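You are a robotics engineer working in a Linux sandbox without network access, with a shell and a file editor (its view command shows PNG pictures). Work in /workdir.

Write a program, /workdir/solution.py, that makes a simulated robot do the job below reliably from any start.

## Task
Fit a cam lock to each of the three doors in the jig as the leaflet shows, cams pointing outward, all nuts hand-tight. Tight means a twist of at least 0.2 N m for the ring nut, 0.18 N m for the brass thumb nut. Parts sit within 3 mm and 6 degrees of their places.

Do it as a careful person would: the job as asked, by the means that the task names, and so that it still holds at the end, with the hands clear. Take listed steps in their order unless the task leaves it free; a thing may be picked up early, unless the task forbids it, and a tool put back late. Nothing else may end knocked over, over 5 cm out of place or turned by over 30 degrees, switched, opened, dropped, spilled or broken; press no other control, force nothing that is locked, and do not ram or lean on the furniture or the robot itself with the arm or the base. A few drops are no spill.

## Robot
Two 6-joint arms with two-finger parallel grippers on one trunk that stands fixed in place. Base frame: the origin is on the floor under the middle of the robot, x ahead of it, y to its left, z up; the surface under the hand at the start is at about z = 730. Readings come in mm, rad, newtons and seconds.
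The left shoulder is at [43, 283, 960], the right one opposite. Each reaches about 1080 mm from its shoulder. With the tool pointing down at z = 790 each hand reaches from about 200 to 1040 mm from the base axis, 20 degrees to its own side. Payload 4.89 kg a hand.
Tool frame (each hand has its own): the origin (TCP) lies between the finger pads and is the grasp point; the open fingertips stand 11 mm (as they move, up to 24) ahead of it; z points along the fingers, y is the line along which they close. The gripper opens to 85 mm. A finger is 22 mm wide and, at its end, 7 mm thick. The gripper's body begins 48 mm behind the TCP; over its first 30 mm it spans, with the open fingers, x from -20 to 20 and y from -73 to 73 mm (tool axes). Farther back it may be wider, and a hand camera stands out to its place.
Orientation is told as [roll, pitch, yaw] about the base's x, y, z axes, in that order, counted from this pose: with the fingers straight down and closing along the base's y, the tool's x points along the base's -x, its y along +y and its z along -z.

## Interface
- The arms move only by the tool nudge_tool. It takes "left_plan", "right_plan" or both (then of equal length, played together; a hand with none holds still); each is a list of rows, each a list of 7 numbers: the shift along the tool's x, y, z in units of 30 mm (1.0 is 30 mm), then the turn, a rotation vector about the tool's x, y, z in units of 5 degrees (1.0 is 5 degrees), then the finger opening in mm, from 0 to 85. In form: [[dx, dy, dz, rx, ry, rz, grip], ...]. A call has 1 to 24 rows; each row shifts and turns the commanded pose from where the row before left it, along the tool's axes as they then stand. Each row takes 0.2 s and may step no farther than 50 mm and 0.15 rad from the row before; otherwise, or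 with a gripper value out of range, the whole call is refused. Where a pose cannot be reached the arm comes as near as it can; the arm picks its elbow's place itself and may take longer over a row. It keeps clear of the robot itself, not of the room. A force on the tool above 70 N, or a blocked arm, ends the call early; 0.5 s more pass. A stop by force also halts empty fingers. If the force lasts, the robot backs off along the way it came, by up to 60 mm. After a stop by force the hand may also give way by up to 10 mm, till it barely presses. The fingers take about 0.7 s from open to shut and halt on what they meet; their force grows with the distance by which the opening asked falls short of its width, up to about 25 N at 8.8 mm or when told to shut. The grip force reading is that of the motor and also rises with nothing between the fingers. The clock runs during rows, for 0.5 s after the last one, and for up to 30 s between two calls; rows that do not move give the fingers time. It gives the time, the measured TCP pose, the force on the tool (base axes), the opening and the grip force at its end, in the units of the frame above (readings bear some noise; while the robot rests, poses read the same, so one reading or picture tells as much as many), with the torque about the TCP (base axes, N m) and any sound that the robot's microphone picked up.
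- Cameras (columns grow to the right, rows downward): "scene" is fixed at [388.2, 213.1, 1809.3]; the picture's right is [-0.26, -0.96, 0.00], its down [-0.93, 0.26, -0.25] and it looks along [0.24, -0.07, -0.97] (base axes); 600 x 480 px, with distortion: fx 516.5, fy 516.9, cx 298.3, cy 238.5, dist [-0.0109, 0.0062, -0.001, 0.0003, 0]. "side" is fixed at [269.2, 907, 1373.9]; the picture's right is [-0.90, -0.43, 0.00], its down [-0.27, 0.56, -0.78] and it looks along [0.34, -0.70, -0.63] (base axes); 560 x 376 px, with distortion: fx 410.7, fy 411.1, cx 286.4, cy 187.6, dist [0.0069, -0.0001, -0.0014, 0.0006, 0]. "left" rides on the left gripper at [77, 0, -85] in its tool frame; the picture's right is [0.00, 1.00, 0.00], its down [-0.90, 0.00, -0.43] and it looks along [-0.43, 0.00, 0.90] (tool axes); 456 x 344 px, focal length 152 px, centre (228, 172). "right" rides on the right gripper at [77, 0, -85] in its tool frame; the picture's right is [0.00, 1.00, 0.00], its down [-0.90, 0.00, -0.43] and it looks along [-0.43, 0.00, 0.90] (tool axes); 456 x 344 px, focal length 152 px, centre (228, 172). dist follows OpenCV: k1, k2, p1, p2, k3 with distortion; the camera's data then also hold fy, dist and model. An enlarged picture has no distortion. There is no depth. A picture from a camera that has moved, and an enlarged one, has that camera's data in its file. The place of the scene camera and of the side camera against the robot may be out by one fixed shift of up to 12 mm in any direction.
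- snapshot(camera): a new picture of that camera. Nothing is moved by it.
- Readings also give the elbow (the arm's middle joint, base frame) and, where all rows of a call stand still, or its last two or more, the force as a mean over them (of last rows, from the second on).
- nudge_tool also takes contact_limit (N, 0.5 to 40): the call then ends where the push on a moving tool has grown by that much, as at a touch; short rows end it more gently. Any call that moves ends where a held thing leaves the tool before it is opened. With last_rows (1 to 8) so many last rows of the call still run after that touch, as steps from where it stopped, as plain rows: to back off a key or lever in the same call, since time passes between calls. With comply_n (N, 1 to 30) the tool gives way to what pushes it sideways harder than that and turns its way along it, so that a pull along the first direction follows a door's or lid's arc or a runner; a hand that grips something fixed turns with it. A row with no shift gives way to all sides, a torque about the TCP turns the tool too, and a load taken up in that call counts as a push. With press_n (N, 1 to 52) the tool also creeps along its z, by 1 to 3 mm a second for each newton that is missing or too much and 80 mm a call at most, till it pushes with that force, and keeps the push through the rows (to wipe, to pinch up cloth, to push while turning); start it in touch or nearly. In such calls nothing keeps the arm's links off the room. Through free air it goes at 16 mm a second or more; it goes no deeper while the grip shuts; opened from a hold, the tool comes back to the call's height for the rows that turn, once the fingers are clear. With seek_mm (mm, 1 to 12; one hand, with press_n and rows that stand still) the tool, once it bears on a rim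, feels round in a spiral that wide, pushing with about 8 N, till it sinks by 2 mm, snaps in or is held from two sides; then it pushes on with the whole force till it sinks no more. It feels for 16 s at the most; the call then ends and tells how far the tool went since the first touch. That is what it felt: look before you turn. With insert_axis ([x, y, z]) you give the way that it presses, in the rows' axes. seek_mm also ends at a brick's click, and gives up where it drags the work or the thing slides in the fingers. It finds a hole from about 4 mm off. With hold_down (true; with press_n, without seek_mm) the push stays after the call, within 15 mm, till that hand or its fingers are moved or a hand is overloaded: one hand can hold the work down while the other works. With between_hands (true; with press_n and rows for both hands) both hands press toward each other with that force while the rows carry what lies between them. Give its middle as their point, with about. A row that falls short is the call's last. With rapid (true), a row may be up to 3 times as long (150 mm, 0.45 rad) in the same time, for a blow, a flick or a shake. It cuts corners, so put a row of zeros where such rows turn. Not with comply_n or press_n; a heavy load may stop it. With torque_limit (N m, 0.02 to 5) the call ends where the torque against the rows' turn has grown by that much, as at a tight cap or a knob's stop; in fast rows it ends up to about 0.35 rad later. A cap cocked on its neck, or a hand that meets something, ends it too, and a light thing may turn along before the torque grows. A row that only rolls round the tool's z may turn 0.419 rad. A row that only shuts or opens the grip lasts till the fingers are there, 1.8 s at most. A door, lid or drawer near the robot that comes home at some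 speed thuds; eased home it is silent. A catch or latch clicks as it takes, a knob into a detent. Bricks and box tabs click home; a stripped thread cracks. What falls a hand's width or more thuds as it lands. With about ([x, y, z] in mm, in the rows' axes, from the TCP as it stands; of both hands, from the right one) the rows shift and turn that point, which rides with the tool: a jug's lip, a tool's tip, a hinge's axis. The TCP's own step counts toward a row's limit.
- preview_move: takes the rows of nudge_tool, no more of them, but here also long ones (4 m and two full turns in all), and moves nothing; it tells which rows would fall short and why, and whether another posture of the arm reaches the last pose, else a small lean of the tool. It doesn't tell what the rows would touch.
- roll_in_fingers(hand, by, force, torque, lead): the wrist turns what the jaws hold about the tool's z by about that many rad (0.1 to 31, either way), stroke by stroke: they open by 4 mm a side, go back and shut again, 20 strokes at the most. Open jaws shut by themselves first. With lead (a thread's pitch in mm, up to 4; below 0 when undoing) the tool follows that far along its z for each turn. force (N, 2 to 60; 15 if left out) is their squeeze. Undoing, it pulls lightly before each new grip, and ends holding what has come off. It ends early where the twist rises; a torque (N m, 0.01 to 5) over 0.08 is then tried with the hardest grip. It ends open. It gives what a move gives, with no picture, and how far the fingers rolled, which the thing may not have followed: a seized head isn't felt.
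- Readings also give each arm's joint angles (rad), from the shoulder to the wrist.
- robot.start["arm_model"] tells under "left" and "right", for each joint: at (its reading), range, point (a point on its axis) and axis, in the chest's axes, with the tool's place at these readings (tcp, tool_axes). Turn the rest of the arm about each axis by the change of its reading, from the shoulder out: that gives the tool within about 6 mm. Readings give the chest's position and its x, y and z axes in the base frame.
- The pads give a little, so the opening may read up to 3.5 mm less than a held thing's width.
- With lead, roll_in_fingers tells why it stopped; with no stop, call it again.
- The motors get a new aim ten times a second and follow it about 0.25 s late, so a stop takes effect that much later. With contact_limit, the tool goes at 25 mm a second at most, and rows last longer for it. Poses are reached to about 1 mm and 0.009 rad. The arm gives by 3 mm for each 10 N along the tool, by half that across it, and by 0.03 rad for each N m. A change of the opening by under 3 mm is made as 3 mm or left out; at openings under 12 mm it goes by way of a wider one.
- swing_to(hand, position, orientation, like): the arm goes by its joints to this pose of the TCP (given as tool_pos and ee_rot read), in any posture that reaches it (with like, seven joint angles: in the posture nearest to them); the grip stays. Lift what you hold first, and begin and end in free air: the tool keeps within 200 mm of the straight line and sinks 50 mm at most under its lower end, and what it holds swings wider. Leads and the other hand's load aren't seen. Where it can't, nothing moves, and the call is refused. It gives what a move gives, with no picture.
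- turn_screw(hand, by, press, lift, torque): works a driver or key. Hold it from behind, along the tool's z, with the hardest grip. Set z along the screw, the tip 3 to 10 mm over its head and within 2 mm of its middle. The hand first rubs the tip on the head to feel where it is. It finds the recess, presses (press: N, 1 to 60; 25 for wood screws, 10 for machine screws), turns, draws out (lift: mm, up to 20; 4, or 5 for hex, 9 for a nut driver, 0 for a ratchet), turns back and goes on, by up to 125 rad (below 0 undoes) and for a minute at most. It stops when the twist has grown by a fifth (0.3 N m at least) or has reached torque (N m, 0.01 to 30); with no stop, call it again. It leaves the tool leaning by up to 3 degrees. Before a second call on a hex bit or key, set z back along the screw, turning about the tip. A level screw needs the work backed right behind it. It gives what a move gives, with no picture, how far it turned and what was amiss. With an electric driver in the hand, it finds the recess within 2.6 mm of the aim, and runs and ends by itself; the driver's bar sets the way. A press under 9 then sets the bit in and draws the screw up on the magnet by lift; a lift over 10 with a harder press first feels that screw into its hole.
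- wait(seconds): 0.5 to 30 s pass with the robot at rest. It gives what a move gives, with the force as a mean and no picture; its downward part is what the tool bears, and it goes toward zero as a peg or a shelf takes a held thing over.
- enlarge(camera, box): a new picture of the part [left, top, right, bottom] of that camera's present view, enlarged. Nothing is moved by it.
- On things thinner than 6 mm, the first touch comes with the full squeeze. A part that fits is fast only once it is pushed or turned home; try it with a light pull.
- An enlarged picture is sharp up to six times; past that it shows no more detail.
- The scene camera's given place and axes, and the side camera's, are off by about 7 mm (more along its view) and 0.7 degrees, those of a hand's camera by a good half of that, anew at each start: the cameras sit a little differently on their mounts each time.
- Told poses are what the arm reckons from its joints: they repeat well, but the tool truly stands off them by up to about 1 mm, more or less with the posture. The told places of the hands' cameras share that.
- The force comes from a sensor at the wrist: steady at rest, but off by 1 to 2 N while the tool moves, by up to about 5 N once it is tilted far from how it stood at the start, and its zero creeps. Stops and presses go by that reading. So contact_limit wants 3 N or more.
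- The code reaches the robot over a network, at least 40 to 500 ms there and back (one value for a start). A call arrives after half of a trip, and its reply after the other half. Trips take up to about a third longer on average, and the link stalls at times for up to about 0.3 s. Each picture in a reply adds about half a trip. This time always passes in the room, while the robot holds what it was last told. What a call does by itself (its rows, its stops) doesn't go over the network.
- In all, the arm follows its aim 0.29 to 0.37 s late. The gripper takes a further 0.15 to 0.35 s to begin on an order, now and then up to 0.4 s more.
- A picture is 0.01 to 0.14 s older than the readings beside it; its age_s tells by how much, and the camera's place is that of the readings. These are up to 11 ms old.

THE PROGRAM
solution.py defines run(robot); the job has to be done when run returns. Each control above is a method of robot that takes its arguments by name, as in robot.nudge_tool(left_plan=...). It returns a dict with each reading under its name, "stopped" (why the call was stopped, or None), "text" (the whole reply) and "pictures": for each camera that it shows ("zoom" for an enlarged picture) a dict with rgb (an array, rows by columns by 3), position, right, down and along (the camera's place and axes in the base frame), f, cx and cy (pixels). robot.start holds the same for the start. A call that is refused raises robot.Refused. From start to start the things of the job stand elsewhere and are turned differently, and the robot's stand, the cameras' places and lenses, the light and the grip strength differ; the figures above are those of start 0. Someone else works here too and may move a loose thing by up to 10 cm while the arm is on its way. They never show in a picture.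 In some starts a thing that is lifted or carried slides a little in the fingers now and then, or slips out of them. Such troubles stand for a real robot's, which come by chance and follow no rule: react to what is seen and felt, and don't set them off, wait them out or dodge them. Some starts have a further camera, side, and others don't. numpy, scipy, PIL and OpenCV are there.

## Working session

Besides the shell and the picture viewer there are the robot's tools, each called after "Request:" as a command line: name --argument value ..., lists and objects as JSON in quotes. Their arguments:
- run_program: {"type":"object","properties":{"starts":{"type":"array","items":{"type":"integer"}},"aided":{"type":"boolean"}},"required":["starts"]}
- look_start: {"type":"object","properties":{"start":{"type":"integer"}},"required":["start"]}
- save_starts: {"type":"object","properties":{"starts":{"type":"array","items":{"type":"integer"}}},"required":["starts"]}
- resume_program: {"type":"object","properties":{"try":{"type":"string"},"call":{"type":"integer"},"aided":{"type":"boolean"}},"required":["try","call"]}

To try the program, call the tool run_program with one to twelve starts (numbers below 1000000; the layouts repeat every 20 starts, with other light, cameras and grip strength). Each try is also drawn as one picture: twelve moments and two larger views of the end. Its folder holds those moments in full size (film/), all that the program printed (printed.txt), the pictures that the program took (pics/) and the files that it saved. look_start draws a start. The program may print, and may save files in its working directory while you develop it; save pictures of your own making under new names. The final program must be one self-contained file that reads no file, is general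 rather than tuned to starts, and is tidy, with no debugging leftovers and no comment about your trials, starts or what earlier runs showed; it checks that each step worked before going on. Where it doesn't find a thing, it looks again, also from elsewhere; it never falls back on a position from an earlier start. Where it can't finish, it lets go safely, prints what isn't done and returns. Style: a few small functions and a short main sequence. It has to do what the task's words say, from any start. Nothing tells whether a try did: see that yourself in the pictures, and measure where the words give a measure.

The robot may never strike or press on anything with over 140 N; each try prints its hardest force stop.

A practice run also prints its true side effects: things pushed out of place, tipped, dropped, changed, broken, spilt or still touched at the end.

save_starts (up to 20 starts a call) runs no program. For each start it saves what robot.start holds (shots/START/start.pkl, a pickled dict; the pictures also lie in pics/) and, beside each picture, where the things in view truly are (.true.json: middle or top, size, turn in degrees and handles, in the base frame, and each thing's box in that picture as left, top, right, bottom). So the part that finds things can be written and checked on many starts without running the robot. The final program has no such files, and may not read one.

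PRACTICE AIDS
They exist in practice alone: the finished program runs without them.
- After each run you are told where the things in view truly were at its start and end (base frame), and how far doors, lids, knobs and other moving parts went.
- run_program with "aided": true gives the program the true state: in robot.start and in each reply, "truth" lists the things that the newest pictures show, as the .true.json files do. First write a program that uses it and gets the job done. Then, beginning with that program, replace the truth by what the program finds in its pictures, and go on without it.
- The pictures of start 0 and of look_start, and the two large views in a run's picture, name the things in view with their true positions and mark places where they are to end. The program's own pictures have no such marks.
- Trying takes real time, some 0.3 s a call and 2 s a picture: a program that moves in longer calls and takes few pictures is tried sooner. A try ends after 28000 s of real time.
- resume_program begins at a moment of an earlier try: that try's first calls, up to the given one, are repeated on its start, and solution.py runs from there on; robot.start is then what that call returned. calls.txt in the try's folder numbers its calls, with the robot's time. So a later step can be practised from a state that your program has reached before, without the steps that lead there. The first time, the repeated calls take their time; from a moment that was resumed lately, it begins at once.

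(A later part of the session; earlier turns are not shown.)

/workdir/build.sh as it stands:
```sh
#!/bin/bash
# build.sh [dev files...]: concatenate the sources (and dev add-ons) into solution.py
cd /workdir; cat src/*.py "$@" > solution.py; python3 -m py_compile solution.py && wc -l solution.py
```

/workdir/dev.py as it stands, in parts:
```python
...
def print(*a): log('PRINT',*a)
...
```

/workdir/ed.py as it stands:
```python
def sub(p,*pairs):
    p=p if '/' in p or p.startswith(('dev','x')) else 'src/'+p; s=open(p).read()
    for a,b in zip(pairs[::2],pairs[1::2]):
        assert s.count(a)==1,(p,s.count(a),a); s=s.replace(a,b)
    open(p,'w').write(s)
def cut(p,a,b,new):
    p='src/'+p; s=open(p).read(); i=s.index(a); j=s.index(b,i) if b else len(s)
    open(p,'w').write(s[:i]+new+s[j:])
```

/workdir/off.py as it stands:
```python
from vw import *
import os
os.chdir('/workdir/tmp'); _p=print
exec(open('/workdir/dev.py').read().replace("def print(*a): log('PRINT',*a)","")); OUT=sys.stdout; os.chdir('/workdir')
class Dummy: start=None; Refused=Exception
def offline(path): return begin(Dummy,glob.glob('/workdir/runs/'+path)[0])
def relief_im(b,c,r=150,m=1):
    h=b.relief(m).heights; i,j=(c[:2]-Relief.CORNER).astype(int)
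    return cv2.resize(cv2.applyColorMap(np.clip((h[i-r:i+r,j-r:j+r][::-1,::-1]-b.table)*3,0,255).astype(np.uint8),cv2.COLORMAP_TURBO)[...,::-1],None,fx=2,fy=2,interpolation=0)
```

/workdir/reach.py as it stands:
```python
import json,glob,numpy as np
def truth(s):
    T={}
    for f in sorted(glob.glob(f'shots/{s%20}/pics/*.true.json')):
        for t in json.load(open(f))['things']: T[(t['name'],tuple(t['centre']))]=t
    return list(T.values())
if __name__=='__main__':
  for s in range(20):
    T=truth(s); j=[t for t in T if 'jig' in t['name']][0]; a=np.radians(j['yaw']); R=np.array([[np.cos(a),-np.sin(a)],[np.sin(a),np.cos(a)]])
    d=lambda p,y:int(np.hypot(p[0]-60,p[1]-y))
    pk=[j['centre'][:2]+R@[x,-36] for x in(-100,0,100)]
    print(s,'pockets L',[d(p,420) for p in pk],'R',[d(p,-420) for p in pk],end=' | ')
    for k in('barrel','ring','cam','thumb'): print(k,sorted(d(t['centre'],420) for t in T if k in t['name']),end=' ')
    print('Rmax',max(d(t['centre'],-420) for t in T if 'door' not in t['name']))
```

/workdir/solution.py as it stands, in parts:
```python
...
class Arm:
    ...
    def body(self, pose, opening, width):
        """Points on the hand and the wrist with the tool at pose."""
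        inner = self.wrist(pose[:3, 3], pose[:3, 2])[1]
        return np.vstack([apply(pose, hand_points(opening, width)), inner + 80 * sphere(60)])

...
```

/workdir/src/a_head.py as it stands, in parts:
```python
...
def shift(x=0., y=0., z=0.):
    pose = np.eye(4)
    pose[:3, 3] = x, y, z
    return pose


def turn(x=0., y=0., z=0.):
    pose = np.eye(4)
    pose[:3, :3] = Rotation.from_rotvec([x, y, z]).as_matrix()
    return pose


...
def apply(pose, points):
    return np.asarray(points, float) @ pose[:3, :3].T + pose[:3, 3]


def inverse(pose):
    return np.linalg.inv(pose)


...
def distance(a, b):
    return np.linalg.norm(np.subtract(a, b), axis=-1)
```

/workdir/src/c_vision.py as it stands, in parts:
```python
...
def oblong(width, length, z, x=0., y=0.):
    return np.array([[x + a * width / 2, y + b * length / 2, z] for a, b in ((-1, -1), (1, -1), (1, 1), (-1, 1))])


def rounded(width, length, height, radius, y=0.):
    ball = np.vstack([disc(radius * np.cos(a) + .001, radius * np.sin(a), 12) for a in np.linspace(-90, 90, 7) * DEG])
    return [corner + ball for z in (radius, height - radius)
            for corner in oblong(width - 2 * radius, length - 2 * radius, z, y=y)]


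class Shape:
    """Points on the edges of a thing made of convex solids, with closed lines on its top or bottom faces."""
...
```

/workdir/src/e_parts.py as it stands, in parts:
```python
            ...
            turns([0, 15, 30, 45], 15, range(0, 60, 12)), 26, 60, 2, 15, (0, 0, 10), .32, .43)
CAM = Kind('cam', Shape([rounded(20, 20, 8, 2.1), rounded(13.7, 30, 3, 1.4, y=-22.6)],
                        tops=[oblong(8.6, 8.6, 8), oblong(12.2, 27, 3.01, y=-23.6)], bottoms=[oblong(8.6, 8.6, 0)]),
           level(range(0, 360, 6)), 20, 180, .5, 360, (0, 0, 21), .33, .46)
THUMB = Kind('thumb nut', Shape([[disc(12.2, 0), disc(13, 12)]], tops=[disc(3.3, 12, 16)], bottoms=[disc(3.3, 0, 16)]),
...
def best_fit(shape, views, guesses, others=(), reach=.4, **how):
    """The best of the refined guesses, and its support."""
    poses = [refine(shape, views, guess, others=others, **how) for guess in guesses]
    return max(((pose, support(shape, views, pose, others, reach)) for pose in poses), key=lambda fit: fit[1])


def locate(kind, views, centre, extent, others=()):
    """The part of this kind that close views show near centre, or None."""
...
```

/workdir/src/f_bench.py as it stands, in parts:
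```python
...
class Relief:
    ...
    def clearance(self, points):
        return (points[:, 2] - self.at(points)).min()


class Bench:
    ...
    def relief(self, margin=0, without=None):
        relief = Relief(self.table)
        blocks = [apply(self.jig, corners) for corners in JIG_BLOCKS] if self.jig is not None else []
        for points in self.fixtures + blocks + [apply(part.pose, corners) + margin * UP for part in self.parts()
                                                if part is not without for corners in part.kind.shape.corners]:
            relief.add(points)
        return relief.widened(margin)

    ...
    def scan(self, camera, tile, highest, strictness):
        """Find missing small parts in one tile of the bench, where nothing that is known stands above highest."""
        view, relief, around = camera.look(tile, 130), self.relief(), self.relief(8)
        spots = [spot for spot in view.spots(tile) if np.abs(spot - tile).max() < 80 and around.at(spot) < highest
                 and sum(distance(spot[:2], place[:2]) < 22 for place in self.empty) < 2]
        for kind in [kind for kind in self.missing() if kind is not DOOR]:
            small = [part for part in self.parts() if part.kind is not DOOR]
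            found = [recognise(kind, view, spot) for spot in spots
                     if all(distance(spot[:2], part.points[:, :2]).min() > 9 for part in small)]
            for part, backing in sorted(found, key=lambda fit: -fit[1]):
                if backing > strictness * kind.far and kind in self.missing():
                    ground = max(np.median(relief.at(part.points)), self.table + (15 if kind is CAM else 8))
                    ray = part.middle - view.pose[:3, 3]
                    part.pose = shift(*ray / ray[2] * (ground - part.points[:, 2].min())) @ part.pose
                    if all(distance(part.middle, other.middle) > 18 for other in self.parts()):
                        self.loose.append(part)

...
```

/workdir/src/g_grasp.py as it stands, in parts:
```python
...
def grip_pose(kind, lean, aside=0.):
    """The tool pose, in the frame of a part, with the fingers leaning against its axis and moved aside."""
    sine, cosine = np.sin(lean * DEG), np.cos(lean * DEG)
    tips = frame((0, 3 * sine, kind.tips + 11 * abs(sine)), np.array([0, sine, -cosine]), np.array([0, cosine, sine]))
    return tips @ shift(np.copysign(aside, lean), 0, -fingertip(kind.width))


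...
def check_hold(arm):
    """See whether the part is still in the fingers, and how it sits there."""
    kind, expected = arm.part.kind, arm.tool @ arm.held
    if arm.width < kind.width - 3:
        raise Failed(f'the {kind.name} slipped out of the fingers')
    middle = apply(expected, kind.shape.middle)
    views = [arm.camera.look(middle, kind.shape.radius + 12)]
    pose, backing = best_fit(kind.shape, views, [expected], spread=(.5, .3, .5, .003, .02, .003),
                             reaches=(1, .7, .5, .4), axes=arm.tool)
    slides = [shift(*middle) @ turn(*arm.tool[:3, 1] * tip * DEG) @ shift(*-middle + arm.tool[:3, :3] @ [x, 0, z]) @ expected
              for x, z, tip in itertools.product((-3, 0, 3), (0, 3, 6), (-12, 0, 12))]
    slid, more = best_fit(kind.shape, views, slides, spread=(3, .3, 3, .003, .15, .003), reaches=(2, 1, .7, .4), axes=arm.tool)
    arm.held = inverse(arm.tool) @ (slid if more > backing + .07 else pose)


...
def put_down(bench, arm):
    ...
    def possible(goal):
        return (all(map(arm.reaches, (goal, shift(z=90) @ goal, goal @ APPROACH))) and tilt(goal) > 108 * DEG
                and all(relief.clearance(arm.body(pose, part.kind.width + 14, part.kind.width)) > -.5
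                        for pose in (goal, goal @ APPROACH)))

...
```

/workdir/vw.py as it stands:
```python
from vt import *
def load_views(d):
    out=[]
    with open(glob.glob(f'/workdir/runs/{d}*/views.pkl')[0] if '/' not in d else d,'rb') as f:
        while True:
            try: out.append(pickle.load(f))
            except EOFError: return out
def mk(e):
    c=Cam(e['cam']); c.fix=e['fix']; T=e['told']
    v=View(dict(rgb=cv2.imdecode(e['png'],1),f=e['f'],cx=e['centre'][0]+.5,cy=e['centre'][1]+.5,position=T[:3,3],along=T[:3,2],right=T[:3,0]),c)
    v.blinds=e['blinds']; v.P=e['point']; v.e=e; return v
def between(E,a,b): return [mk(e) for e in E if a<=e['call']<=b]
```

View /workdir/tmp/m.png

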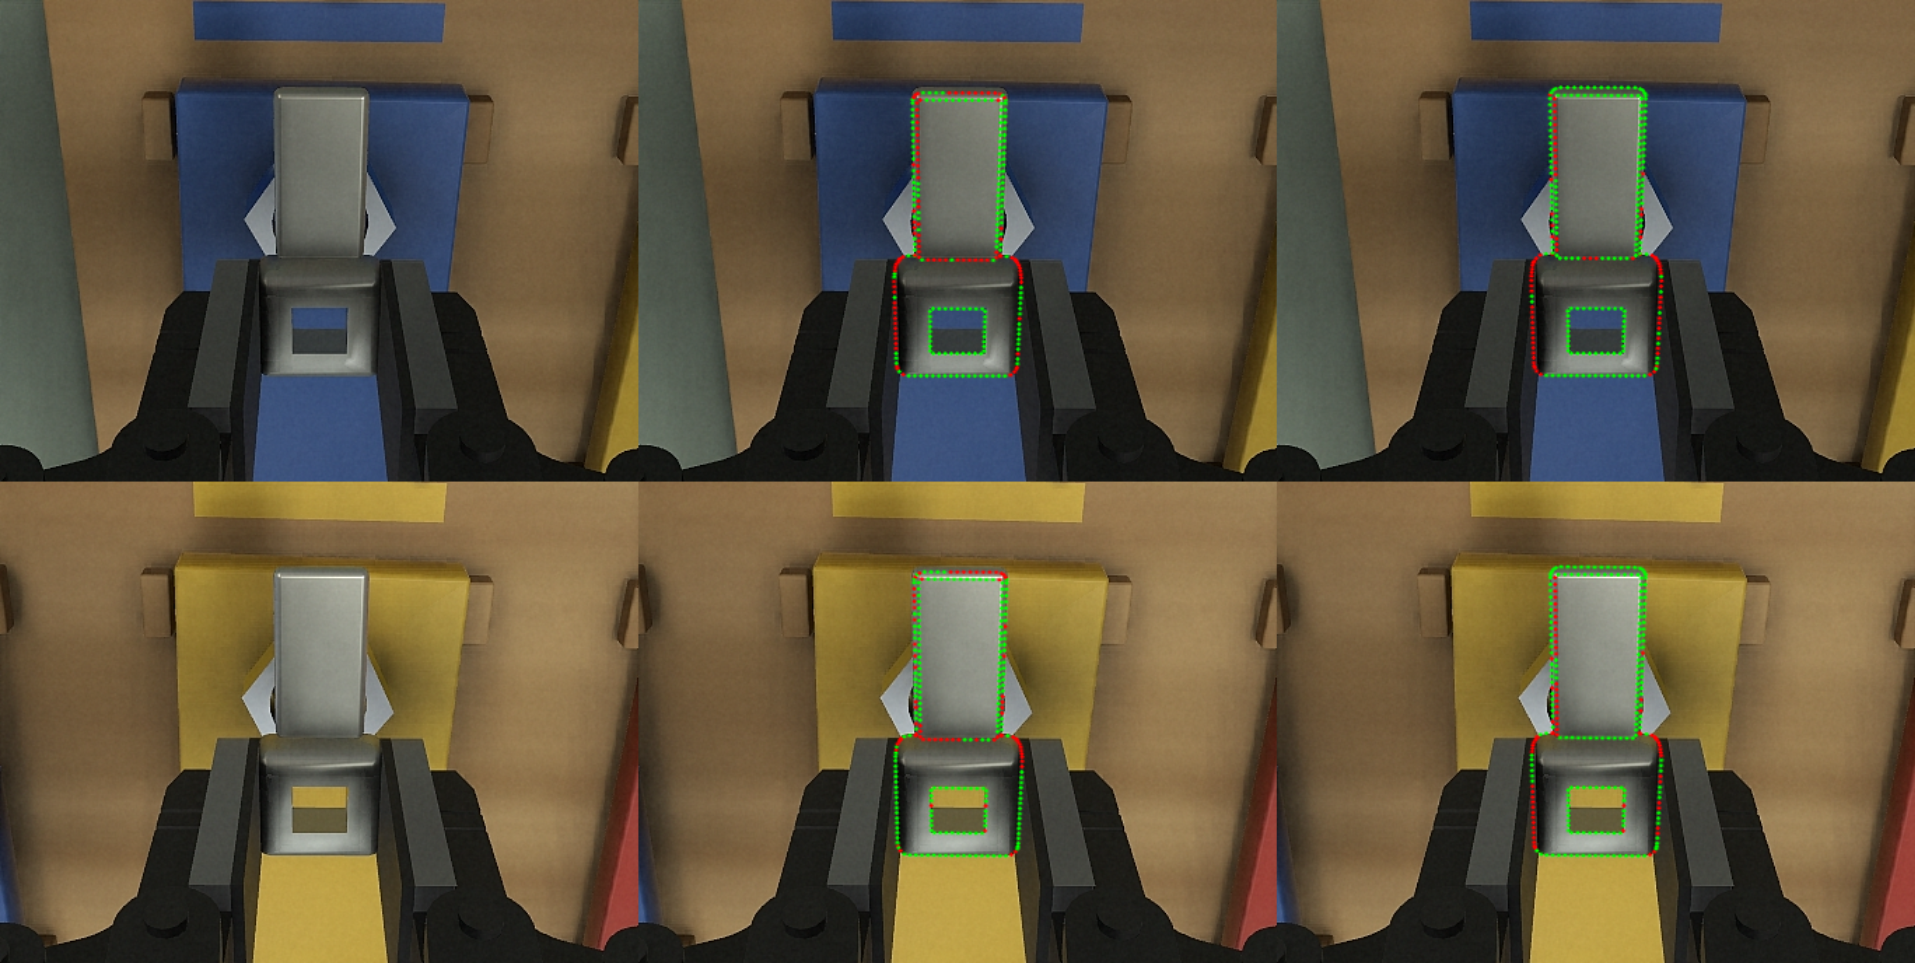

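```bash
cd /workdir && cat > t14.py <<'E'
from off import *
held=[];loose=[]
for run,call,c0 in (('021_start66',612,595),('019_start66',392,378)):
    E=load_views(run); v=[mk(e) for e in E if e['call']==call][0]; tool=v.e['tool']
    exp=tool@inverse(grip_pose(CAM,0)); 
    held.append((v,tool,max([exp,exp@turn(z=np.pi)],key=lambda p:-distance(apply(p,CAM.shape.middle),v.P))))
    V=between(E,c0,c0+4); loose.append((V,locate(CAM,V,V[0].P,(16,16,10)).pose))
for L,W,r,tw,tl,hub,hr in [(37.6,13.7,1.4,12.2,37.1,20,2.1),(38,14,1.4,12.2,37.1,20,2.1),(38,14,1.,12.2,37.1,20,2.1),(38,14,.7,12.4,37.2,20,2.1),(38,14,1,12.6,37.3,20,2.1),(38,14,1,12.2,37.1,20,1.7),(38,14,1,12.2,37.1,20,2.5),(38,14,1,12.,37.,20,2.1)]:
    S=Shape([rounded(hub,hub,8,hr),rounded(W,30,3,r,y=15-L)],tops=[oblong(8.6,8.6,8),oblong(tw,27,3.01,y=13.5-tl)],bottoms=[oblong(8.6,8.6,0)])
    o=[]
    for v,tool,best in held:
        p1,s1=best_fit(S,[v],[best],spread=(.5,.3,.5,.003,.02,.003),reaches=(1,.7,.5,.4),axes=tool)
        p2,s2=best_fit(S,[v],[shift(*tool[:3,:3]@[k,0,-k])@best for k in(-2,0,2)],spread=(3,.3,3,.003,.15,.003),reaches=(2,1,.7,.4),axes=tool)
        o+=['%.2f %.2f'%(s1,s2),(inverse(tool)@p2)[[0,2],3]]
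    for V,p in loose:
        p,s=best_fit(S,V,[p],reaches=(1,.7,.5,.4)); o+=['%.2f z%.1f'%(s,p[2,3])]
    print((L,W,r,tw,tl,hub,hr),*o)
E
OMP_NUM_THREADS=1 python3 t14.py | grep -v locate
```

```text
(37.6, 13.7, 1.4, 12.2, 37.1, 20, 2.1) 0.43 0.52 [ 2.02 22.72] 0.50 0.55 [ 1.85 22.6 ] 0.59 z745.9 0.58 z745.8
(38, 14, 1.4, 12.2, 37.1, 20, 2.1) 0.53 0.53 [ 0.73 24.26] 0.57 0.58 [ 0.62 24.09] 0.54 z745.9 0.53 z745.8
(38, 14, 1.0, 12.2, 37.1, 20, 2.1) 0.51 0.51 [ 0.43 24.65] 0.55 0.58 [ 0.36 24.41] 0.52 z746.0 0.51 z745.8
(38, 14, 0.7, 12.4, 37.2, 20, 2.1) 0.51 0.52 [ 0.25 24.86] 0.56 0.57 [ 0.18 24.64] 0.49 z745.9 0.51 z745.6
(38, 14, 1, 12.6, 37.3, 20, 2.1) 0.53 0.53 [ 0.31 24.78] 0.56 0.56 [ 0.24 24.56] 0.54 z745.8 0.54 z745.7
(38, 14, 1, 12.2, 37.1, 20, 1.7) 0.50 0.50 [-1.37 27.21] 0.56 0.56 [-0.53 25.79] 0.51 z745.9 0.50 z745.7
(38, 14, 1, 12.2, 37.1, 20, 2.5) 0.52 0.52 [ 0.49 24.4 ] 0.54 0.58 [ 0.16 24.43] 0.50 z746.1 0.49 z745.9
(38, 14, 1, 12.0, 37.0, 20, 2.1) 0.51 0.51 [ 0.33 24.78] 0.56 0.56 [-0.03 24.92] 0.51 z746.0 0.50 z745.8
```

```bash
cd /workdir && python3 - <<'E'
from ed import *
sub('e_parts.py',"rounded(13.7, 30, 3, 1.4, y=-22.6)","rounded(14, 30, 3, 1, y=-23)","oblong(12.2, 27, 3.01, y=-23.6)","oblong(12.6, 27, 3.01, y=-23.8)")
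sub('g_grasp.py',"slid if more > backing + .07 else pose","slid if more > 1.25 * backing else pose",
'''                and all(relief.clearance(arm.body(pose, part.kind.width + 14, part.kind.width)) > -.5
''','''                and all(relief.clearance(arm.body(pose, part.kind.width + 14, part.kind.width)) > -4
''')
sub('f_bench.py',"self.table + (15 if kind is CAM else 8))","self.table + 8)")
E
cat t11.py; cat t9.py
```

```text
from vw import *
from reach import truth
N={'barrel':BARREL,'ring':RING,'cam':CAM,'thumb':THUMB}
for d in sys.argv[1:]:
    E=[e for e in load_views(d) if e['by']=='scan']; s=int(d.split('start')[1])
    for t in truth(s):
        k=[v for n,v in N.items() if n in t['name']]
        if not k: continue
        k=k[0]; c=np.array(t['centre']); seen=set(); out=[]
        for e in E:
            key=(e['cam'],*e['point'])
            if np.abs(e['point']-c).max()<95 and key not in seen:
                seen.add(key); v=mk(e)
                for sp in v.spots(v.P):
                    if np.abs(sp-v.P).max()<80 and distance(sp[:2],c[:2])<24:
                        p,b=recognise(k,v,sp); out.append((b,'%s%d %s %.2f'%(e['cam'][0],e['call'],sp[:2].round(),b)+(' d%.0f t%.0f'%(distance(p.middle[:2],c[:2]),tilt(p.pose)/DEG) if p else '')))
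        if not out or max(o[0] for o in out if o[1][0]=='s')<k.far+.06 or k is BARREL and t['tilt']: print(s,k.name,c,t['tilt'],[o[1] for o in out])
from vw import *
from reach import truth
sets=[('a',s) for s in STARTS]+[('b',d) for d in ('014_start62','014_start66','014_start67','014_start70','014_start73')]
for w,s in sets[int(sys.argv[1])::2]:
    if w=='a': L,cams,J=setup(s); V=views(L,'scenetile',cams); n=s
    else:
        n=int(s[9:]); E=[e for e in load_views(s) if e['by']=='scan' and e['cam']=='scene']; V=[mk(e) for e in E[:12]]
    T=truth(n); j=[t for t in T if 'jig' in t['name']][0]; J=shift(*j['centre'])@turn(z=j['yaw']*DEG); T=[t for t in T if 'door' not in t['name']]
    xmax=max(t['centre'][0] for t in T)+25; tr={};fa=[]
    for v in V:
        P=np.r_[v.P[:2],745.]
        for sp in v.spots(P):
            if np.abs(sp-P).max()>82: continue
            t=min(T,key=lambda t:distance(t['centre'][:2],sp[:2])); d=distance(t['centre'][:2],sp[:2])
            if d<30 and ('barrel' not in t['name'] or t['tilt']==0) or d>=30 and (sp[0]>xmax or sp[0]>j['centre'][0]+110 and sp[1]>j['centre'][1]-230): continue
            p,b=recognise(BARREL,v,sp)
            if p is None: continue
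            if d<30: tr.setdefault(t['tilt']+t['centre'][0]/1e4,[]).append('%.2f d%.0f t%d'%(b,distance(p.middle[:2],t['centre'][:2]),tilt(p.pose)/DEG))
            elif b>.22: fa.append('%.2f%s'%(b,sp[:2].round().astype(int).tolist() if b>.27 else ''))
    print(n,{int(k):max(v) for k,v in tr.items()},'FALSE',fa,flush=True)
```

```bash
cd /workdir && sed -e "s/'barrel' not in t\['name'\] or t\['tilt'\]==0/'cam' not in t['name']/; s/recognise(BARREL/recognise(CAM/; s/t\['tilt'\]+t\['centre'\]\[0\]\/1e4/int(t['centre'][1])/; s/b>.22/b>.36/; s/b>.27/b>.42/" t9.py > t15.py; export OMP_NUM_THREADS=1; (python3 t15.py 0 > tmp/a.txt &  python3 t15.py 1 > tmp/b.txt; wait); cat tmp/a.txt tmp/b.txt
```

```text
41 {-130: '0.52 d1 t2', -192: '0.52 d2 t2', -68: '0.54 d1 t2'} FALSE []
43 {-129: '0.58 d0 t3', -191: '0.56 d1 t3', -67: '0.58 d1 t4'} FALSE ['0.36']
46 {-192: '0.47 d3 t2', -130: '0.49 d3 t2', -68: '0.49 d3 t3'} FALSE []
50 {-292: '0.51 d1 t1', -168: '0.49 d1 t3', -230: '0.51 d1 t3'} FALSE []
54 {-147: '0.55 d0 t0', -23: '0.52 d1 t1', -85: '0.53 d1 t3'} FALSE []
62 {-80: '0.57 d2 t2', -142: '0.54 d2 t1', -18: '0.55 d2 t2'} FALSE ['0.36']
67 {-142: '0.55 d4 t2', -80: '0.55 d3 t1', -18: '0.55 d2 t1'} FALSE ['0.39']
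73 {-80: '0.58 d1 t2', -142: '0.59 d2 t7', -18: '0.59 d1 t2'} FALSE []
42 {-142: '0.50 d14 t1', -80: '0.52 d14 t3', -18: '0.51 d15 t4'} FALSE ['0.50[661, -142]', '0.52[661, -80]', '0.51[660, -18]']
45 {-155: '0.50 d1 t3', -93: '0.50 d1 t4', -31: '0.51 d1 t5'} FALSE []
47 {-142: '0.51 d2 t2', -18: '0.48 d2 t1', -80: '0.51 d2 t3'} FALSE []
52 {-292: '0.52 d1 t0', -168: '0.53 d1 t2', -230: '0.53 d1 t0'} FALSE []
56 {-130: '0.52 d1 t4', -192: '0.53 d1 t1', -68: '0.47 d2 t1'} FALSE []
66 {-68: '0.58 d1 t2', -130: '0.57 d1 t2', -192: '0.59 d1 t5'} FALSE []
70 {-230: '0.57 d1 t1', -292: '0.58 d1 t0', -168: '0.52 d1 t1'} FALSE []
```

```bash
cd /workdir && python3 - <<'E'
from ed import *
sub('e_parts.py',"(0, 0, 21), .33, .46)","(0, 0, 21), .31, .43)")
E
./build.sh dev.py x4.py; python3 -m pyflakes solution.py 2>/dev/null | head
```

```text
1416 solution.py
```

Request:
run_program --starts '[100,101,102,103,104,105,106,107,108,109]' --aided true

```text
start 100: the program ran to its end; ended at 1924 s after 994 calls; force stops 0; side effects: none; picture: runs/022_start100/film.png
truly, at the start (base frame, mm): door jig middle [613.0, 162.0, 742.0], turned 9.0 degrees; lock barrel middle [698.0, 67.0, 738.0], turned -79.0 degrees; red pigeonhole door middle [638.0, 522.0, 752.0], turned -103.0 degrees; lock cam middle [696.0, -18.0, 749.0], turned -90.0 degrees; lock barrel middle [760.0, 2.0, 760.0], turned 132.0 degrees; yellow pigeonhole door middle [618.0, 436.0, 752.0], turned -103.0 degrees; lock cam middle [696.0, -80.0, 749.0], turned -90.0 degrees; lock barrel middle [780.0, -84.0, 760.0], turned 34.0 degrees; blue pigeonhole door middle [657.0, 608.0, 752.0], turned -103.0 degrees; lock cam middle [696.0, -142.0, 749.0], turned -90.0 degrees;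 ring nut middle [568.0, -92.0, 742.0], turned -70.0 degrees; brass thumb nut middle [572.0, -18.0, 744.0], turned -90.0 degrees; ring nut middle [627.0, -80.0, 742.0], turned -90.0 degrees; brass thumb nut middle [564.0, 30.0, 738.0], turned 11.0 degrees; ring nut middle [627.0, -142.0, 742.0], turned -90.0 degrees; brass thumb nut middle [572.0, -142.0, 744.0], turned -90.0 degrees
truly, at the end (base frame, mm): door jig middle [613.0, 162.0, 742.0], turned 9.0 degrees; lock barrel middle [618.0, 127.0, 768.0], turned -174.0 degrees; red pigeonhole door middle [514.0, 146.0, 756.0], turned 8.0 degrees; lock cam middle [719.0, 129.0, 775.0], turned 9.0 degrees; lock barrel middle [717.0, 143.0, 768.0], turned -171.0 degrees; yellow pigeonhole door middle [613.0, 163.0, 756.0], turned 8.0 degrees; lock cam middle [619.0, 113.0, 775.0], turned 6.0 degrees; lock barrel middle [519.0, 111.0, 768.0], turned -168.0 degrees; blue pigeonhole door middle [712.0, 179.0, 756.0], turned 8.0 degrees; lock cam middle [522.0, 97.0, 775.0], turned 11.0 degrees; ring nut middle [717.0, 143.0, 765.0], turned 4.0 degrees; brass thumb nut middle [618.0, 127.0, 785.0], turned -34.0 degrees; ring nut middle [618.0, 127.0, 765.0], turned -10.0 degrees; brass thumb nut middle [717.0, 143.0, 785.0], turned 143.0 degrees; ring nut middle [519.0, 111.0, 765.0], turned -4.0 degrees; brass thumb nut middle [519.0, 111.0, 785.0], turned -31.0 degrees

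start 101: the program ran to its end; ended at 1317 s after 859 calls; force stops 0; side effects: none; picture: runs/022_start101/film.png
truly, at the start (base frame, mm): door jig middle [629.0, 195.0, 742.0], turned -178.0 degrees; lock barrel middle [757.0, -68.0, 760.0], turned -90.0 degrees; red pigeonhole door middle [646.0, 497.0, 752.0], turned -94.0 degrees; lock cam middle [696.0, -68.0, 749.0], turned -90.0 degrees; lock barrel middle [745.0, -122.0, 760.0], turned 95.0 degrees; yellow pigeonhole door middle [640.0, 409.0, 752.0], turned -94.0 degrees; lock cam middle [696.0, -130.0, 749.0], turned -90.0 degrees; lock barrel middle [817.0, -250.0, 739.0], turned -132.0 degrees; blue pigeonhole door middle [652.0, 585.0, 752.0], turned -94.0 degrees; lock cam middle [696.0, -192.0, 749.0], turned -90.0 degrees; ring nut middle [647.0, -24.0, 740.0], turned 6.0 degrees; brass thumb nut middle [704.0, -21.0, 738.0], turned -32.0 degrees; ring nut middle [627.0, -130.0, 742.0], turned -90.0 degrees; brass thumb nut middle [563.0, -154.0, 744.0], turned 88.0 degrees; ring nut middle [617.0, -234.0, 741.0], turned -58.0 degrees; brass thumb nut middle [534.0, -204.0, 740.0], turned 79.0 degrees
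truly, at the end (base frame, mm): door jig middle [629.0, 195.0, 742.0], turned -178.0 degrees; lock barrel middle [728.0, 235.0, 768.0], turned 2.0 degrees; red pigeonhole door middle [646.0, 497.0, 752.0], turned -94.0 degrees; lock cam middle [696.0, -68.0, 749.0], turned -90.0 degrees; lock barrel middle [628.0, 232.0, 768.0], turned -178.0 degrees; yellow pigeonhole door middle [640.0, 409.0, 752.0], turned -94.0 degrees; lock cam middle [696.0, -130.0, 749.0], turned -90.0 degrees; lock barrel middle [513.0, -300.0, 739.0], turned 152.0 degrees; blue pigeonhole door middle [652.0, 585.0, 752.0], turned -94.0 degrees; lock cam middle [696.0, -192.0, 749.0], turned -90.0 degrees; ring nut middle [647.0, -24.0, 740.0], turned 6.0 degrees; brass thumb nut middle [704.0, -21.0, 738.0], turned -32.0 degrees; ring nut middle [627.0, -130.0, 742.0], turned -90.0 degrees; brass thumb nut middle [563.0, -154.0, 744.0], turned 88.0 degrees; ring nut middle [617.0, -234.0, 741.0], turned -58.0 degrees; brass thumb nut middle [534.0, -204.0, 740.0], turned 79.0 degrees

start 102: the program ran to its end; ended at 652 s after 647 calls; force stops 0; side effects: none; picture: runs/022_start102/film.png
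truly, at the start (base frame, mm): door jig middle [667.0, 210.0, 742.0], turned -90.0 degrees; lock barrel middle [759.0, -35.0, 760.0], turned -141.0 degrees; red pigeonhole door middle [668.0, 541.0, 752.0], turned -78.0 degrees; lock cam middle [696.0, -18.0, 749.0], turned -90.0 degrees; lock barrel middle [757.0, -80.0, 760.0], turned -90.0 degrees; yellow pigeonhole door middle [687.0, 455.0, 752.0], turned -78.0 degrees; lock cam middle [696.0, -80.0, 749.0], turned -90.0 degrees; lock barrel middle [601.0, -221.0, 739.0], turned -6.0 degrees; blue pigeonhole door middle [649.0, 627.0, 752.0], turned -78.0 degrees; lock cam middle [696.0, -142.0, 749.0], turned -90.0 degrees; ring nut middle [722.0, 24.0, 741.0], turned 94.0 degrees; brass thumb nut middle [630.0, 5.0, 744.0], turned -52.0 degrees; ring nut middle [599.0, -126.0, 742.0], turned 47.0 degrees; brass thumb nut middle [572.0, -80.0, 744.0], turned -90.0 degrees; ring nut middle [779.0, -184.0, 740.0], turned -103.0 degrees; brass thumb nut middle [536.0, -172.0, 740.0], turned -153.0 degrees
truly, at the end (base frame, mm): door jig middle [667.0, 210.0, 742.0], turned -90.0 degrees; lock barrel middle [631.0, 310.0, 768.0], turned -90.0 degrees; red pigeonhole door middle [668.0, 541.0, 752.0], turned -78.0 degrees; lock cam middle [696.0, -18.0, 749.0], turned -90.0 degrees; lock barrel middle [632.0, 210.0, 768.0], turned -90.0 degrees; yellow pigeonhole door middle [687.0, 455.0, 752.0], turned -78.0 degrees; lock cam middle [696.0, -80.0, 749.0], turned -90.0 degrees; lock barrel middle [572.0, -261.0, 739.0], turned -28.0 degrees; blue pigeonhole door middle [649.0, 627.0, 752.0], turned -78.0 degrees; lock cam middle [696.0, -142.0, 749.0], turned -90.0 degrees; ring nut middle [722.0, 24.0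, 741.0], turned 94.0 degrees; brass thumb nut middle [630.0, 5.0, 744.0], turned -52.0 degrees; ring nut middle [599.0, -126.0, 742.0], turned 47.0 degrees; brass thumb nut middle [572.0, -80.0, 744.0], turned -90.0 degrees; ring nut middle [779.0, -184.0, 740.0], turned -103.0 degrees; brass thumb nut middle [536.0, -172.0, 740.0], turned -153.0 degrees

start 103: the program ran to its end; ended at 326 s after 186 calls; force stops 0; side effects: lock barrel2 is still touched; picture: runs/022_start103/film.png
truly, at the start (base frame, mm): door jig middle [667.0, 160.0, 742.0], turned -90.0 degrees; lock barrel middle [745.0, -66.0, 760.0], turned -89.0 degrees; red pigeonhole door middle [652.0, 494.0, 752.0], turned -98.0 degrees; lock cam middle [684.0, -67.0, 749.0], turned -89.0 degrees; lock barrel middle [662.0, -1.0, 751.0], turned 85.0 degrees; yellow pigeonhole door middle [640.0, 407.0, 752.0], turned -98.0 degrees; lock cam middle [685.0, -129.0, 749.0], turned -89.0 degrees; lock barrel middle [574.0, -265.0, 739.0], turned -176.0 degrees; blue pigeonhole door middle [665.0, 581.0, 752.0], turned -98.0 degrees; lock cam middle [687.0, -191.0, 749.0], turned -89.0 degrees; ring nut middle [615.0, -69.0, 742.0], turned -89.0 degrees; brass thumb nut middle [560.0, -70.0, 744.0], turned -89.0 degrees; ring nut middle [616.0, -131.0, 742.0], turned -89.0 degrees; brass thumb nut middle [561.0, -132.0, 744.0], turned -89.0 degrees; ring nut middle [767.0, -232.0, 740.0], turned -80.0 degrees; brass thumb nut middle [705.0, -237.0, 738.0], turned 120.0 degrees
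truly, at the end (base frame, mm): door jig middle [667.0, 160.0, 742.0], turned -90.0 degrees; lock barrel middle [631.0, 261.0, 768.0], turned -90.0 degrees; red pigeonhole door middle [652.0, 494.0, 752.0], turned -98.0 degrees; lock cam middle [684.0, -67.0, 749.0], turned -89.0 degrees; lock barrel middle [631.0, 160.0, 768.0], turned 90.0 degrees; yellow pigeonhole door middle [640.0, 407.0, 752.0], turned -98.0 degrees; lock cam middle [685.0, -129.0, 749.0], turned -89.0 degrees; lock barrel middle [565.0, -243.0, 817.0], turned 34.0 degrees; blue pigeonhole door middle [665.0, 581.0, 752.0], turned -98.0 degrees; lock cam middle [687.0, -191.0, 749.0], turned -89.0 degrees; ring nut middle [615.0, -69.0, 742.0], turned -89.0 degrees; brass thumb nut middle [560.0, -70.0, 744.0], turned -89.0 degrees; ring nut middle [616.0, -131.0, 742.0], turned -89.0 degrees; brass thumb nut middle [561.0, -132.0, 744.0], turned -89.0 degrees; ring nut middle [767.0, -232.0, 740.0], turned -80.0 degrees; brass thumb nut middle [705.0, -237.0, 738.0], turned 120.0 degrees

start 104: the program ran to its end; ended at 624 s after 415 calls; force stops 0; side effects: none; picture: runs/022_start104/film.png
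truly, at the start (base frame, mm): door jig middle [667.0, 210.0, 742.0], turned -90.0 degrees; lock barrel middle [757.0, -18.0, 760.0], turned -90.0 degrees; red pigeonhole door middle [641.0, 547.0, 752.0], turned -103.0 degrees; lock cam middle [696.0, -18.0, 749.0], turned -90.0 degrees; lock barrel middle [757.0, -80.0, 760.0], turned -90.0 degrees; yellow pigeonhole door middle [621.0, 461.0, 752.0], turned -103.0 degrees; lock cam middle [696.0, -80.0, 749.0], turned -90.0 degrees; lock barrel middle [821.0, -163.0, 739.0], turned -87.0 degrees; blue pigeonhole door middle [660.0, 633.0, 752.0], turned -103.0 degrees; lock cam middle [696.0, -142.0, 749.0], turned -90.0 degrees; ring nut middle [555.0, 63.0, 734.0], turned -109.0 degrees; brass thumb nut middle [611.0, -13.0, 744.0], turned 177.0 degrees; ring nut middle [609.0, -91.0, 742.0], turned -88.0 degrees; brass thumb nut middle [563.0, -68.0, 744.0], turned 14.0 degrees; ring nut middle [588.0, -187.0, 740.0], turned 105.0 degrees; brass thumb nut middle [572.0, -142.0, 744.0], turned -90.0 degrees
truly, at the end (base frame, mm): door jig middle [667.0, 210.0, 742.0], turned -90.0 degrees; lock barrel middle [631.0, 311.0, 768.0], turned -90.0 degrees; red pigeonhole door middle [667.0, 311.0, 756.0], turned -90.0 degrees; lock cam middle [696.0, -18.0, 749.0], turned -90.0 degrees; lock barrel middle [630.0, 211.0, 768.0], turned -88.0 degrees; yellow pigeonhole door middle [666.0, 211.0, 756.0], turned -90.0 degrees; lock cam middle [696.0, -80.0, 749.0], turned -90.0 degrees; lock barrel middle [631.0, 111.0, 768.0], turned -90.0 degrees; blue pigeonhole door middle [660.0, 633.0, 752.0], turned -103.0 degrees; lock cam middle [696.0, -142.0, 749.0], turned -90.0 degrees; ring nut middle [555.0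, 63.0, 734.0], turned -109.0 degrees; brass thumb nut middle [611.0, -13.0, 744.0], turned 177.0 degrees; ring nut middle [609.0, -91.0, 742.0], turned -88.0 degrees; brass thumb nut middle [563.0, -68.0, 744.0], turned 14.0 degrees; ring nut middle [588.0, -187.0, 740.0], turned 105.0 degrees; brass thumb nut middle [572.0, -142.0, 744.0], turned -90.0 degrees

start 105: the program ran to its end; ended at 442 s after 327 calls; force stops 0; side effects: none; picture: runs/022_start105/film.png
truly, at the start (base frame, mm): door jig middle [631.0, 169.0, 742.0], turned 1.0 degrees; lock barrel middle [727.0, 46.0, 752.0], turned 162.0 degrees; red pigeonhole door middle [634.0, 540.0, 752.0], turned -96.0 degrees; lock cam middle [692.0, -31.0, 749.0], turned -93.0 degrees; lock barrel middle [755.0, -82.0, 760.0], turned 48.0 degrees; yellow pigeonhole door middle [625.0, 452.0, 752.0], turned -96.0 degrees; lock cam middle [689.0, -93.0, 749.0], turned -93.0 degrees; lock barrel middle [763.0, -168.0, 760.0], turned -175.0 degrees; blue pigeonhole door middle [642.0, 627.0, 752.0], turned -96.0 degrees; lock cam middle [686.0, -155.0, 749.0], turned -93.0 degrees; ring nut middle [623.0, -28.0, 742.0], turned -93.0 degrees; brass thumb nut middle [669.0, 37.0, 736.0], turned -147.0 degrees; ring nut middle [586.0, 34.0, 734.0], turned 62.0 degrees; brass thumb nut middle [630.0, -111.0, 744.0], turned -103.0 degrees; ring nut middle [536.0, -184.0, 741.0], turned -106.0 degrees; brass thumb nut middle [536.0, -133.0, 744.0], turned -62.0 degrees
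truly, at the end (base frame, mm): door jig middle [631.0, 169.0, 742.0], turned 1.0 degrees; lock barrel middle [731.0, 135.0, 768.0], turned 1.0 degrees; red pigeonhole door middle [634.0, 540.0, 752.0], turned -96.0 degrees; lock cam middle [692.0, -31.0, 749.0], turned -93.0 degrees; lock barrel middle [632.0, 133.0, 768.0], turned -179.0 degrees; yellow pigeonhole door middle [625.0, 452.0, 752.0], turned -96.0 degrees; lock cam middle [689.0, -93.0, 749.0], turned -93.0 degrees; lock barrel middle [532.0, 131.0, 768.0], turned -178.0 degrees; blue pigeonhole door middle [642.0, 627.0, 752.0], turned -96.0 degrees; lock cam middle [686.0, -155.0, 749.0], turned -93.0 degrees; ring nut middle [623.0, -28.0, 742.0], turned -93.0 degrees; brass thumb nut middle [669.0, 37.0, 736.0], turned -147.0 degrees; ring nut middle [586.0, 34.0, 734.0], turned 62.0 degrees; brass thumb nut middle [630.0, -111.0, 744.0], turned -103.0 degrees; ring nut middle [536.0, -184.0, 741.0], turned -106.0 degrees; brass thumb nut middle [536.0, -133.0, 744.0], turned -62.0 degrees

start 106: the program ran to its end; ended at 2125 s after 1052 calls; force stops 0; side effects: none; picture: runs/022_start106/film.png
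truly, at the start (base frame, mm): door jig middle [565.0, 201.0, 742.0], turned 166.0 degrees; lock barrel middle [508.0, -62.0, 760.0], turned 113.0 degrees; red pigeonhole door middle [622.0, 498.0, 752.0], turned -81.0 degrees; lock cam middle [646.0, -68.0, 749.0], turned -90.0 degrees; lock barrel middle [528.0, 13.0, 739.0], turned 176.0 degrees; yellow pigeonhole door middle [636.0, 411.0, 752.0], turned -81.0 degrees; lock cam middle [646.0, -130.0, 749.0], turned -90.0 degrees; lock barrel middle [768.0, -178.0, 738.0], turned -5.0 degrees; blue pigeonhole door middle [607.0, 584.0, 752.0], turned -81.0 degrees; lock cam middle [646.0, -192.0, 749.0], turned -90.0 degrees; ring nut middle [577.0, -68.0, 742.0], turned -90.0 degrees; brass thumb nut middle [504.0, -14.0, 736.0], turned 52.0 degrees; ring nut middle [577.0, -130.0, 742.0], turned -90.0 degrees; brass thumb nut middle [520.0, -116.0, 744.0], turned 84.0 degrees; ring nut middle [675.0, -228.0, 742.0], turned -89.0 degrees; brass thumb nut middle [582.0, -236.0, 741.0], turned -103.0 degrees
truly, at the end (base frame, mm): door jig middle [565.0, 201.0, 742.0], turned 166.0 degrees; lock barrel middle [574.0, 236.0, 768.0], turned 166.0 degrees; red pigeonhole door middle [662.0, 177.0, 756.0], turned 165.0 degrees; lock cam middle [674.0, 225.0, 775.0], turned 167.0 degrees; lock barrel middle [671.0, 211.0, 768.0], turned 168.0 degrees; yellow pigeonhole door middle [565.0, 202.0, 756.0], turned 165.0 degrees; lock cam middle [577.0, 250.0, 775.0], turned 166.0 degrees; lock barrel middle [477.0, 260.0, 768.0], turned -15.0 degrees; blue pigeonhole door middle [468.0, 225.0, 756.0], turned 165.0 degrees; lock cam middle [481.0, 273.0, 775.0], turned 164.0 degrees; ring nut middle [671.0, 211.0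, 765.0], turned -60.0 degrees; brass thumb nut middle [671.0, 211.0, 785.0], turned 167.0 degrees; ring nut middle [574.0, 236.0, 765.0], turned 14.0 degrees; brass thumb nut middle [574.0, 236.0, 785.0], turned 162.0 degrees; ring nut middle [477.0, 260.0, 765.0], turned 55.0 degrees; brass thumb nut middle [477.0, 260.0, 785.0], turned 29.0 degrees

start 107: the program ran to its end; ended at 1784 s after 1020 calls; force stops 0; side effects: none; picture: runs/022_start107/film.png
truly, at the start (base frame, mm): door jig middle [717.0, 210.0, 742.0], turned -90.0 degrees; lock barrel middle [617.0, -22.0, 760.0], turned 146.0 degrees; red pigeonhole door middle [672.0, 536.0, 752.0], turned -101.0 degrees; lock cam middle [746.0, -18.0, 749.0], turned -90.0 degrees; lock barrel middle [689.0, 44.0, 748.0], turned -166.0 degrees; yellow pigeonhole door middle [656.0, 450.0, 752.0], turned -101.0 degrees; lock cam middle [746.0, -80.0, 749.0], turned -90.0 degrees; lock barrel middle [867.0, -135.0, 739.0], turned 102.0 degrees; blue pigeonhole door middle [689.0, 623.0, 752.0], turned -101.0 degrees; lock cam middle [746.0, -142.0, 749.0], turned -90.0 degrees; ring nut middle [618.0, 28.0, 739.0], turned 87.0 degrees; brass thumb nut middle [690.0, -127.0, 744.0], turned -66.0 degrees; ring nut middle [613.0, -89.0, 742.0], turned -91.0 degrees; brass thumb nut middle [674.0, -32.0, 744.0], turned 41.0 degrees; ring nut middle [688.0, -175.0, 742.0], turned -171.0 degrees; brass thumb nut middle [586.0, -160.0, 741.0], turned -71.0 degrees
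truly, at the end (base frame, mm): door jig middle [717.0, 210.0, 742.0], turned -90.0 degrees; lock barrel middle [681.0, 310.0, 768.0], turned 91.0 degrees; red pigeonhole door middle [716.0, 310.0, 756.0], turned -91.0 degrees; lock cam middle [667.0, 310.0, 775.0], turned -89.0 degrees; lock barrel middle [681.0, 210.0, 768.0], turned 87.0 degrees; yellow pigeonhole door middle [717.0, 210.0, 756.0], turned -91.0 degrees; lock cam middle [667.0, 211.0, 775.0], turned -93.0 degrees; lock barrel middle [681.0, 110.0, 768.0], turned -89.0 degrees; blue pigeonhole door middle [716.0, 110.0, 756.0], turned -91.0 degrees; lock cam middle [667.0, 110.0, 775.0], turned -90.0 degrees; ring nut middle [681.0, 110.0, 765.0], turned 57.0 degrees; brass thumb nut middle [681.0, 110.0, 785.0], turned -4.0 degrees; ring nut middle [681.0, 310.0, 765.0], turned 13.0 degrees; brass thumb nut middle [681.0, 310.0, 785.0], turned 116.0 degrees; ring nut middle [681.0, 210.0, 765.0], turned -52.0 degrees; brass thumb nut middle [681.0, 210.0, 785.0], turned -35.0 degrees

start 108: the program ran to its end; ended at 1906 s after 1177 calls; force stops 0; side effects: none; picture: runs/022_start108/film.png
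truly, at the start (base frame, mm): door jig middle [555.0, 195.0, 742.0], turned -155.0 degrees; lock barrel middle [707.0, -68.0, 760.0], turned -90.0 degrees; red pigeonhole door middle [558.0, 492.0, 752.0], turned -89.0 degrees; lock cam middle [646.0, -68.0, 749.0], turned -90.0 degrees; lock barrel middle [707.0, -130.0, 760.0], turned -90.0 degrees; yellow pigeonhole door middle [558.0, 404.0, 752.0], turned -89.0 degrees; lock cam middle [646.0, -130.0, 749.0], turned -90.0 degrees; lock barrel middle [770.0, -203.0, 739.0], turned -97.0 degrees; blue pigeonhole door middle [557.0, 580.0, 752.0], turned -89.0 degrees; lock cam middle [646.0, -192.0, 749.0], turned -90.0 degrees; ring nut middle [617.0, -24.0, 740.0], turned 10.0 degrees; brass thumb nut middle [706.0, 24.0, 736.0], turned 44.0 degrees; ring nut middle [577.0, -130.0, 742.0], turned -90.0 degrees; brass thumb nut middle [522.0, -130.0, 744.0], turned -90.0 degrees; ring nut middle [595.0, -236.0, 740.0], turned 75.0 degrees; brass thumb nut middle [536.0, -226.0, 744.0], turned 123.0 degrees
truly, at the end (base frame, mm): door jig middle [555.0, 195.0, 742.0], turned -155.0 degrees; lock barrel middle [630.0, 271.0, 768.0], turned 28.0 degrees; red pigeonhole door middle [645.0, 239.0, 756.0], turned -156.0 degrees; lock cam middle [646.0, -68.0, 749.0], turned -90.0 degrees; lock barrel middle [540.0, 228.0, 768.0], turned 29.0 degrees; yellow pigeonhole door middle [555.0, 196.0, 756.0], turned -156.0 degrees; lock cam middle [646.0, -130.0, 749.0], turned -90.0 degrees; lock barrel middle [450.0, 186.0, 768.0], turned 28.0 degrees; blue pigeonhole door middle [464.0, 153.0, 756.0], turned -156.0 degrees; lock cam middle [646.0, -192.0, 749.0], turned -90.0 degrees; ring nut middle [540.0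, 228.0, 765.0], turned 134.0 degrees; brass thumb nut middle [706.0, 24.0, 736.0], turned 44.0 degrees; ring nut middle [630.0, 271.0, 765.0], turned 16.0 degrees; brass thumb nut middle [522.0, -130.0, 744.0], turned -90.0 degrees; ring nut middle [450.0, 186.0, 765.0], turned 166.0 degrees; brass thumb nut middle [536.0, -226.0, 744.0], turned 123.0 degrees

start 109: the program ran to its end; ended at 3410 s after 2250 calls; force stops 0; side effects: none; picture: runs/022_start109/film.png
truly, at the start (base frame, mm): door jig middle [674.0, 42.0, 742.0], turned -143.0 degrees; lock barrel middle [798.0, -187.0, 760.0], turned 88.0 degrees; red pigeonhole door middle [663.0, 362.0, 752.0], turned -95.0 degrees; lock cam middle [744.0, -178.0, 749.0], turned -89.0 degrees; lock barrel middle [806.0, -239.0, 760.0], turned -89.0 degrees; yellow pigeonhole door middle [655.0, 274.0, 752.0], turned -95.0 degrees; lock cam middle [745.0, -240.0, 749.0], turned -89.0 degrees; lock barrel middle [875.0, -323.0, 739.0], turned 76.0 degrees; blue pigeonhole door middle [671.0, 450.0, 752.0], turned -95.0 degrees; lock cam middle [746.0, -302.0, 749.0], turned -89.0 degrees; ring nut middle [675.0, -179.0, 742.0], turned -89.0 degrees; brass thumb nut middle [607.0, -176.0, 744.0], turned 34.0 degrees; ring nut middle [676.0, -241.0, 742.0], turned -89.0 degrees; brass thumb nut middle [621.0, -242.0, 744.0], turned -89.0 degrees; ring nut middle [677.0, -303.0, 742.0], turned -89.0 degrees; brass thumb nut middle [622.0, -304.0, 744.0], turned -89.0 degrees
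truly, at the end (base frame, mm): door jig middle [674.0, 42.0, 742.0], turned -143.0 degrees; lock barrel middle [653.0, 72.0, 768.0], turned -139.0 degrees; red pigeonhole door middle [753.0, 103.0, 756.0], turned -144.0 degrees; lock cam middle [564.0, 22.0, 775.0], turned -140.0 degrees; lock barrel middle [732.0, 131.0, 768.0], turned 38.0 degrees; yellow pigeonhole door middle [674.0, 43.0, 756.0], turned -144.0 degrees; lock cam middle [644.0, 83.0, 775.0], turned -142.0 degrees; lock barrel middle [572.0, 12.0, 768.0], turned -140.0 degrees; blue pigeonhole door middle [594.0, -17.0, 756.0], turned -144.0 degrees; lock cam middle [723.0, 142.0, 775.0], turned -142.0 degrees; ring nut middle [732.0, 131.0, 765.0], turned 3.0 degrees; brass thumb nut middle [572.0, 12.0, 785.0], turned 110.0 degrees; ring nut middle [572.0, 12.0, 765.0], turned -24.0 degrees; brass thumb nut middle [732.0, 131.0, 785.0], turned -11.0 degrees; ring nut middle [653.0, 72.0, 765.0], turned -8.0 degrees; brass thumb nut middle [653.0, 72.0, 785.0], turned -18.0 degrees
```

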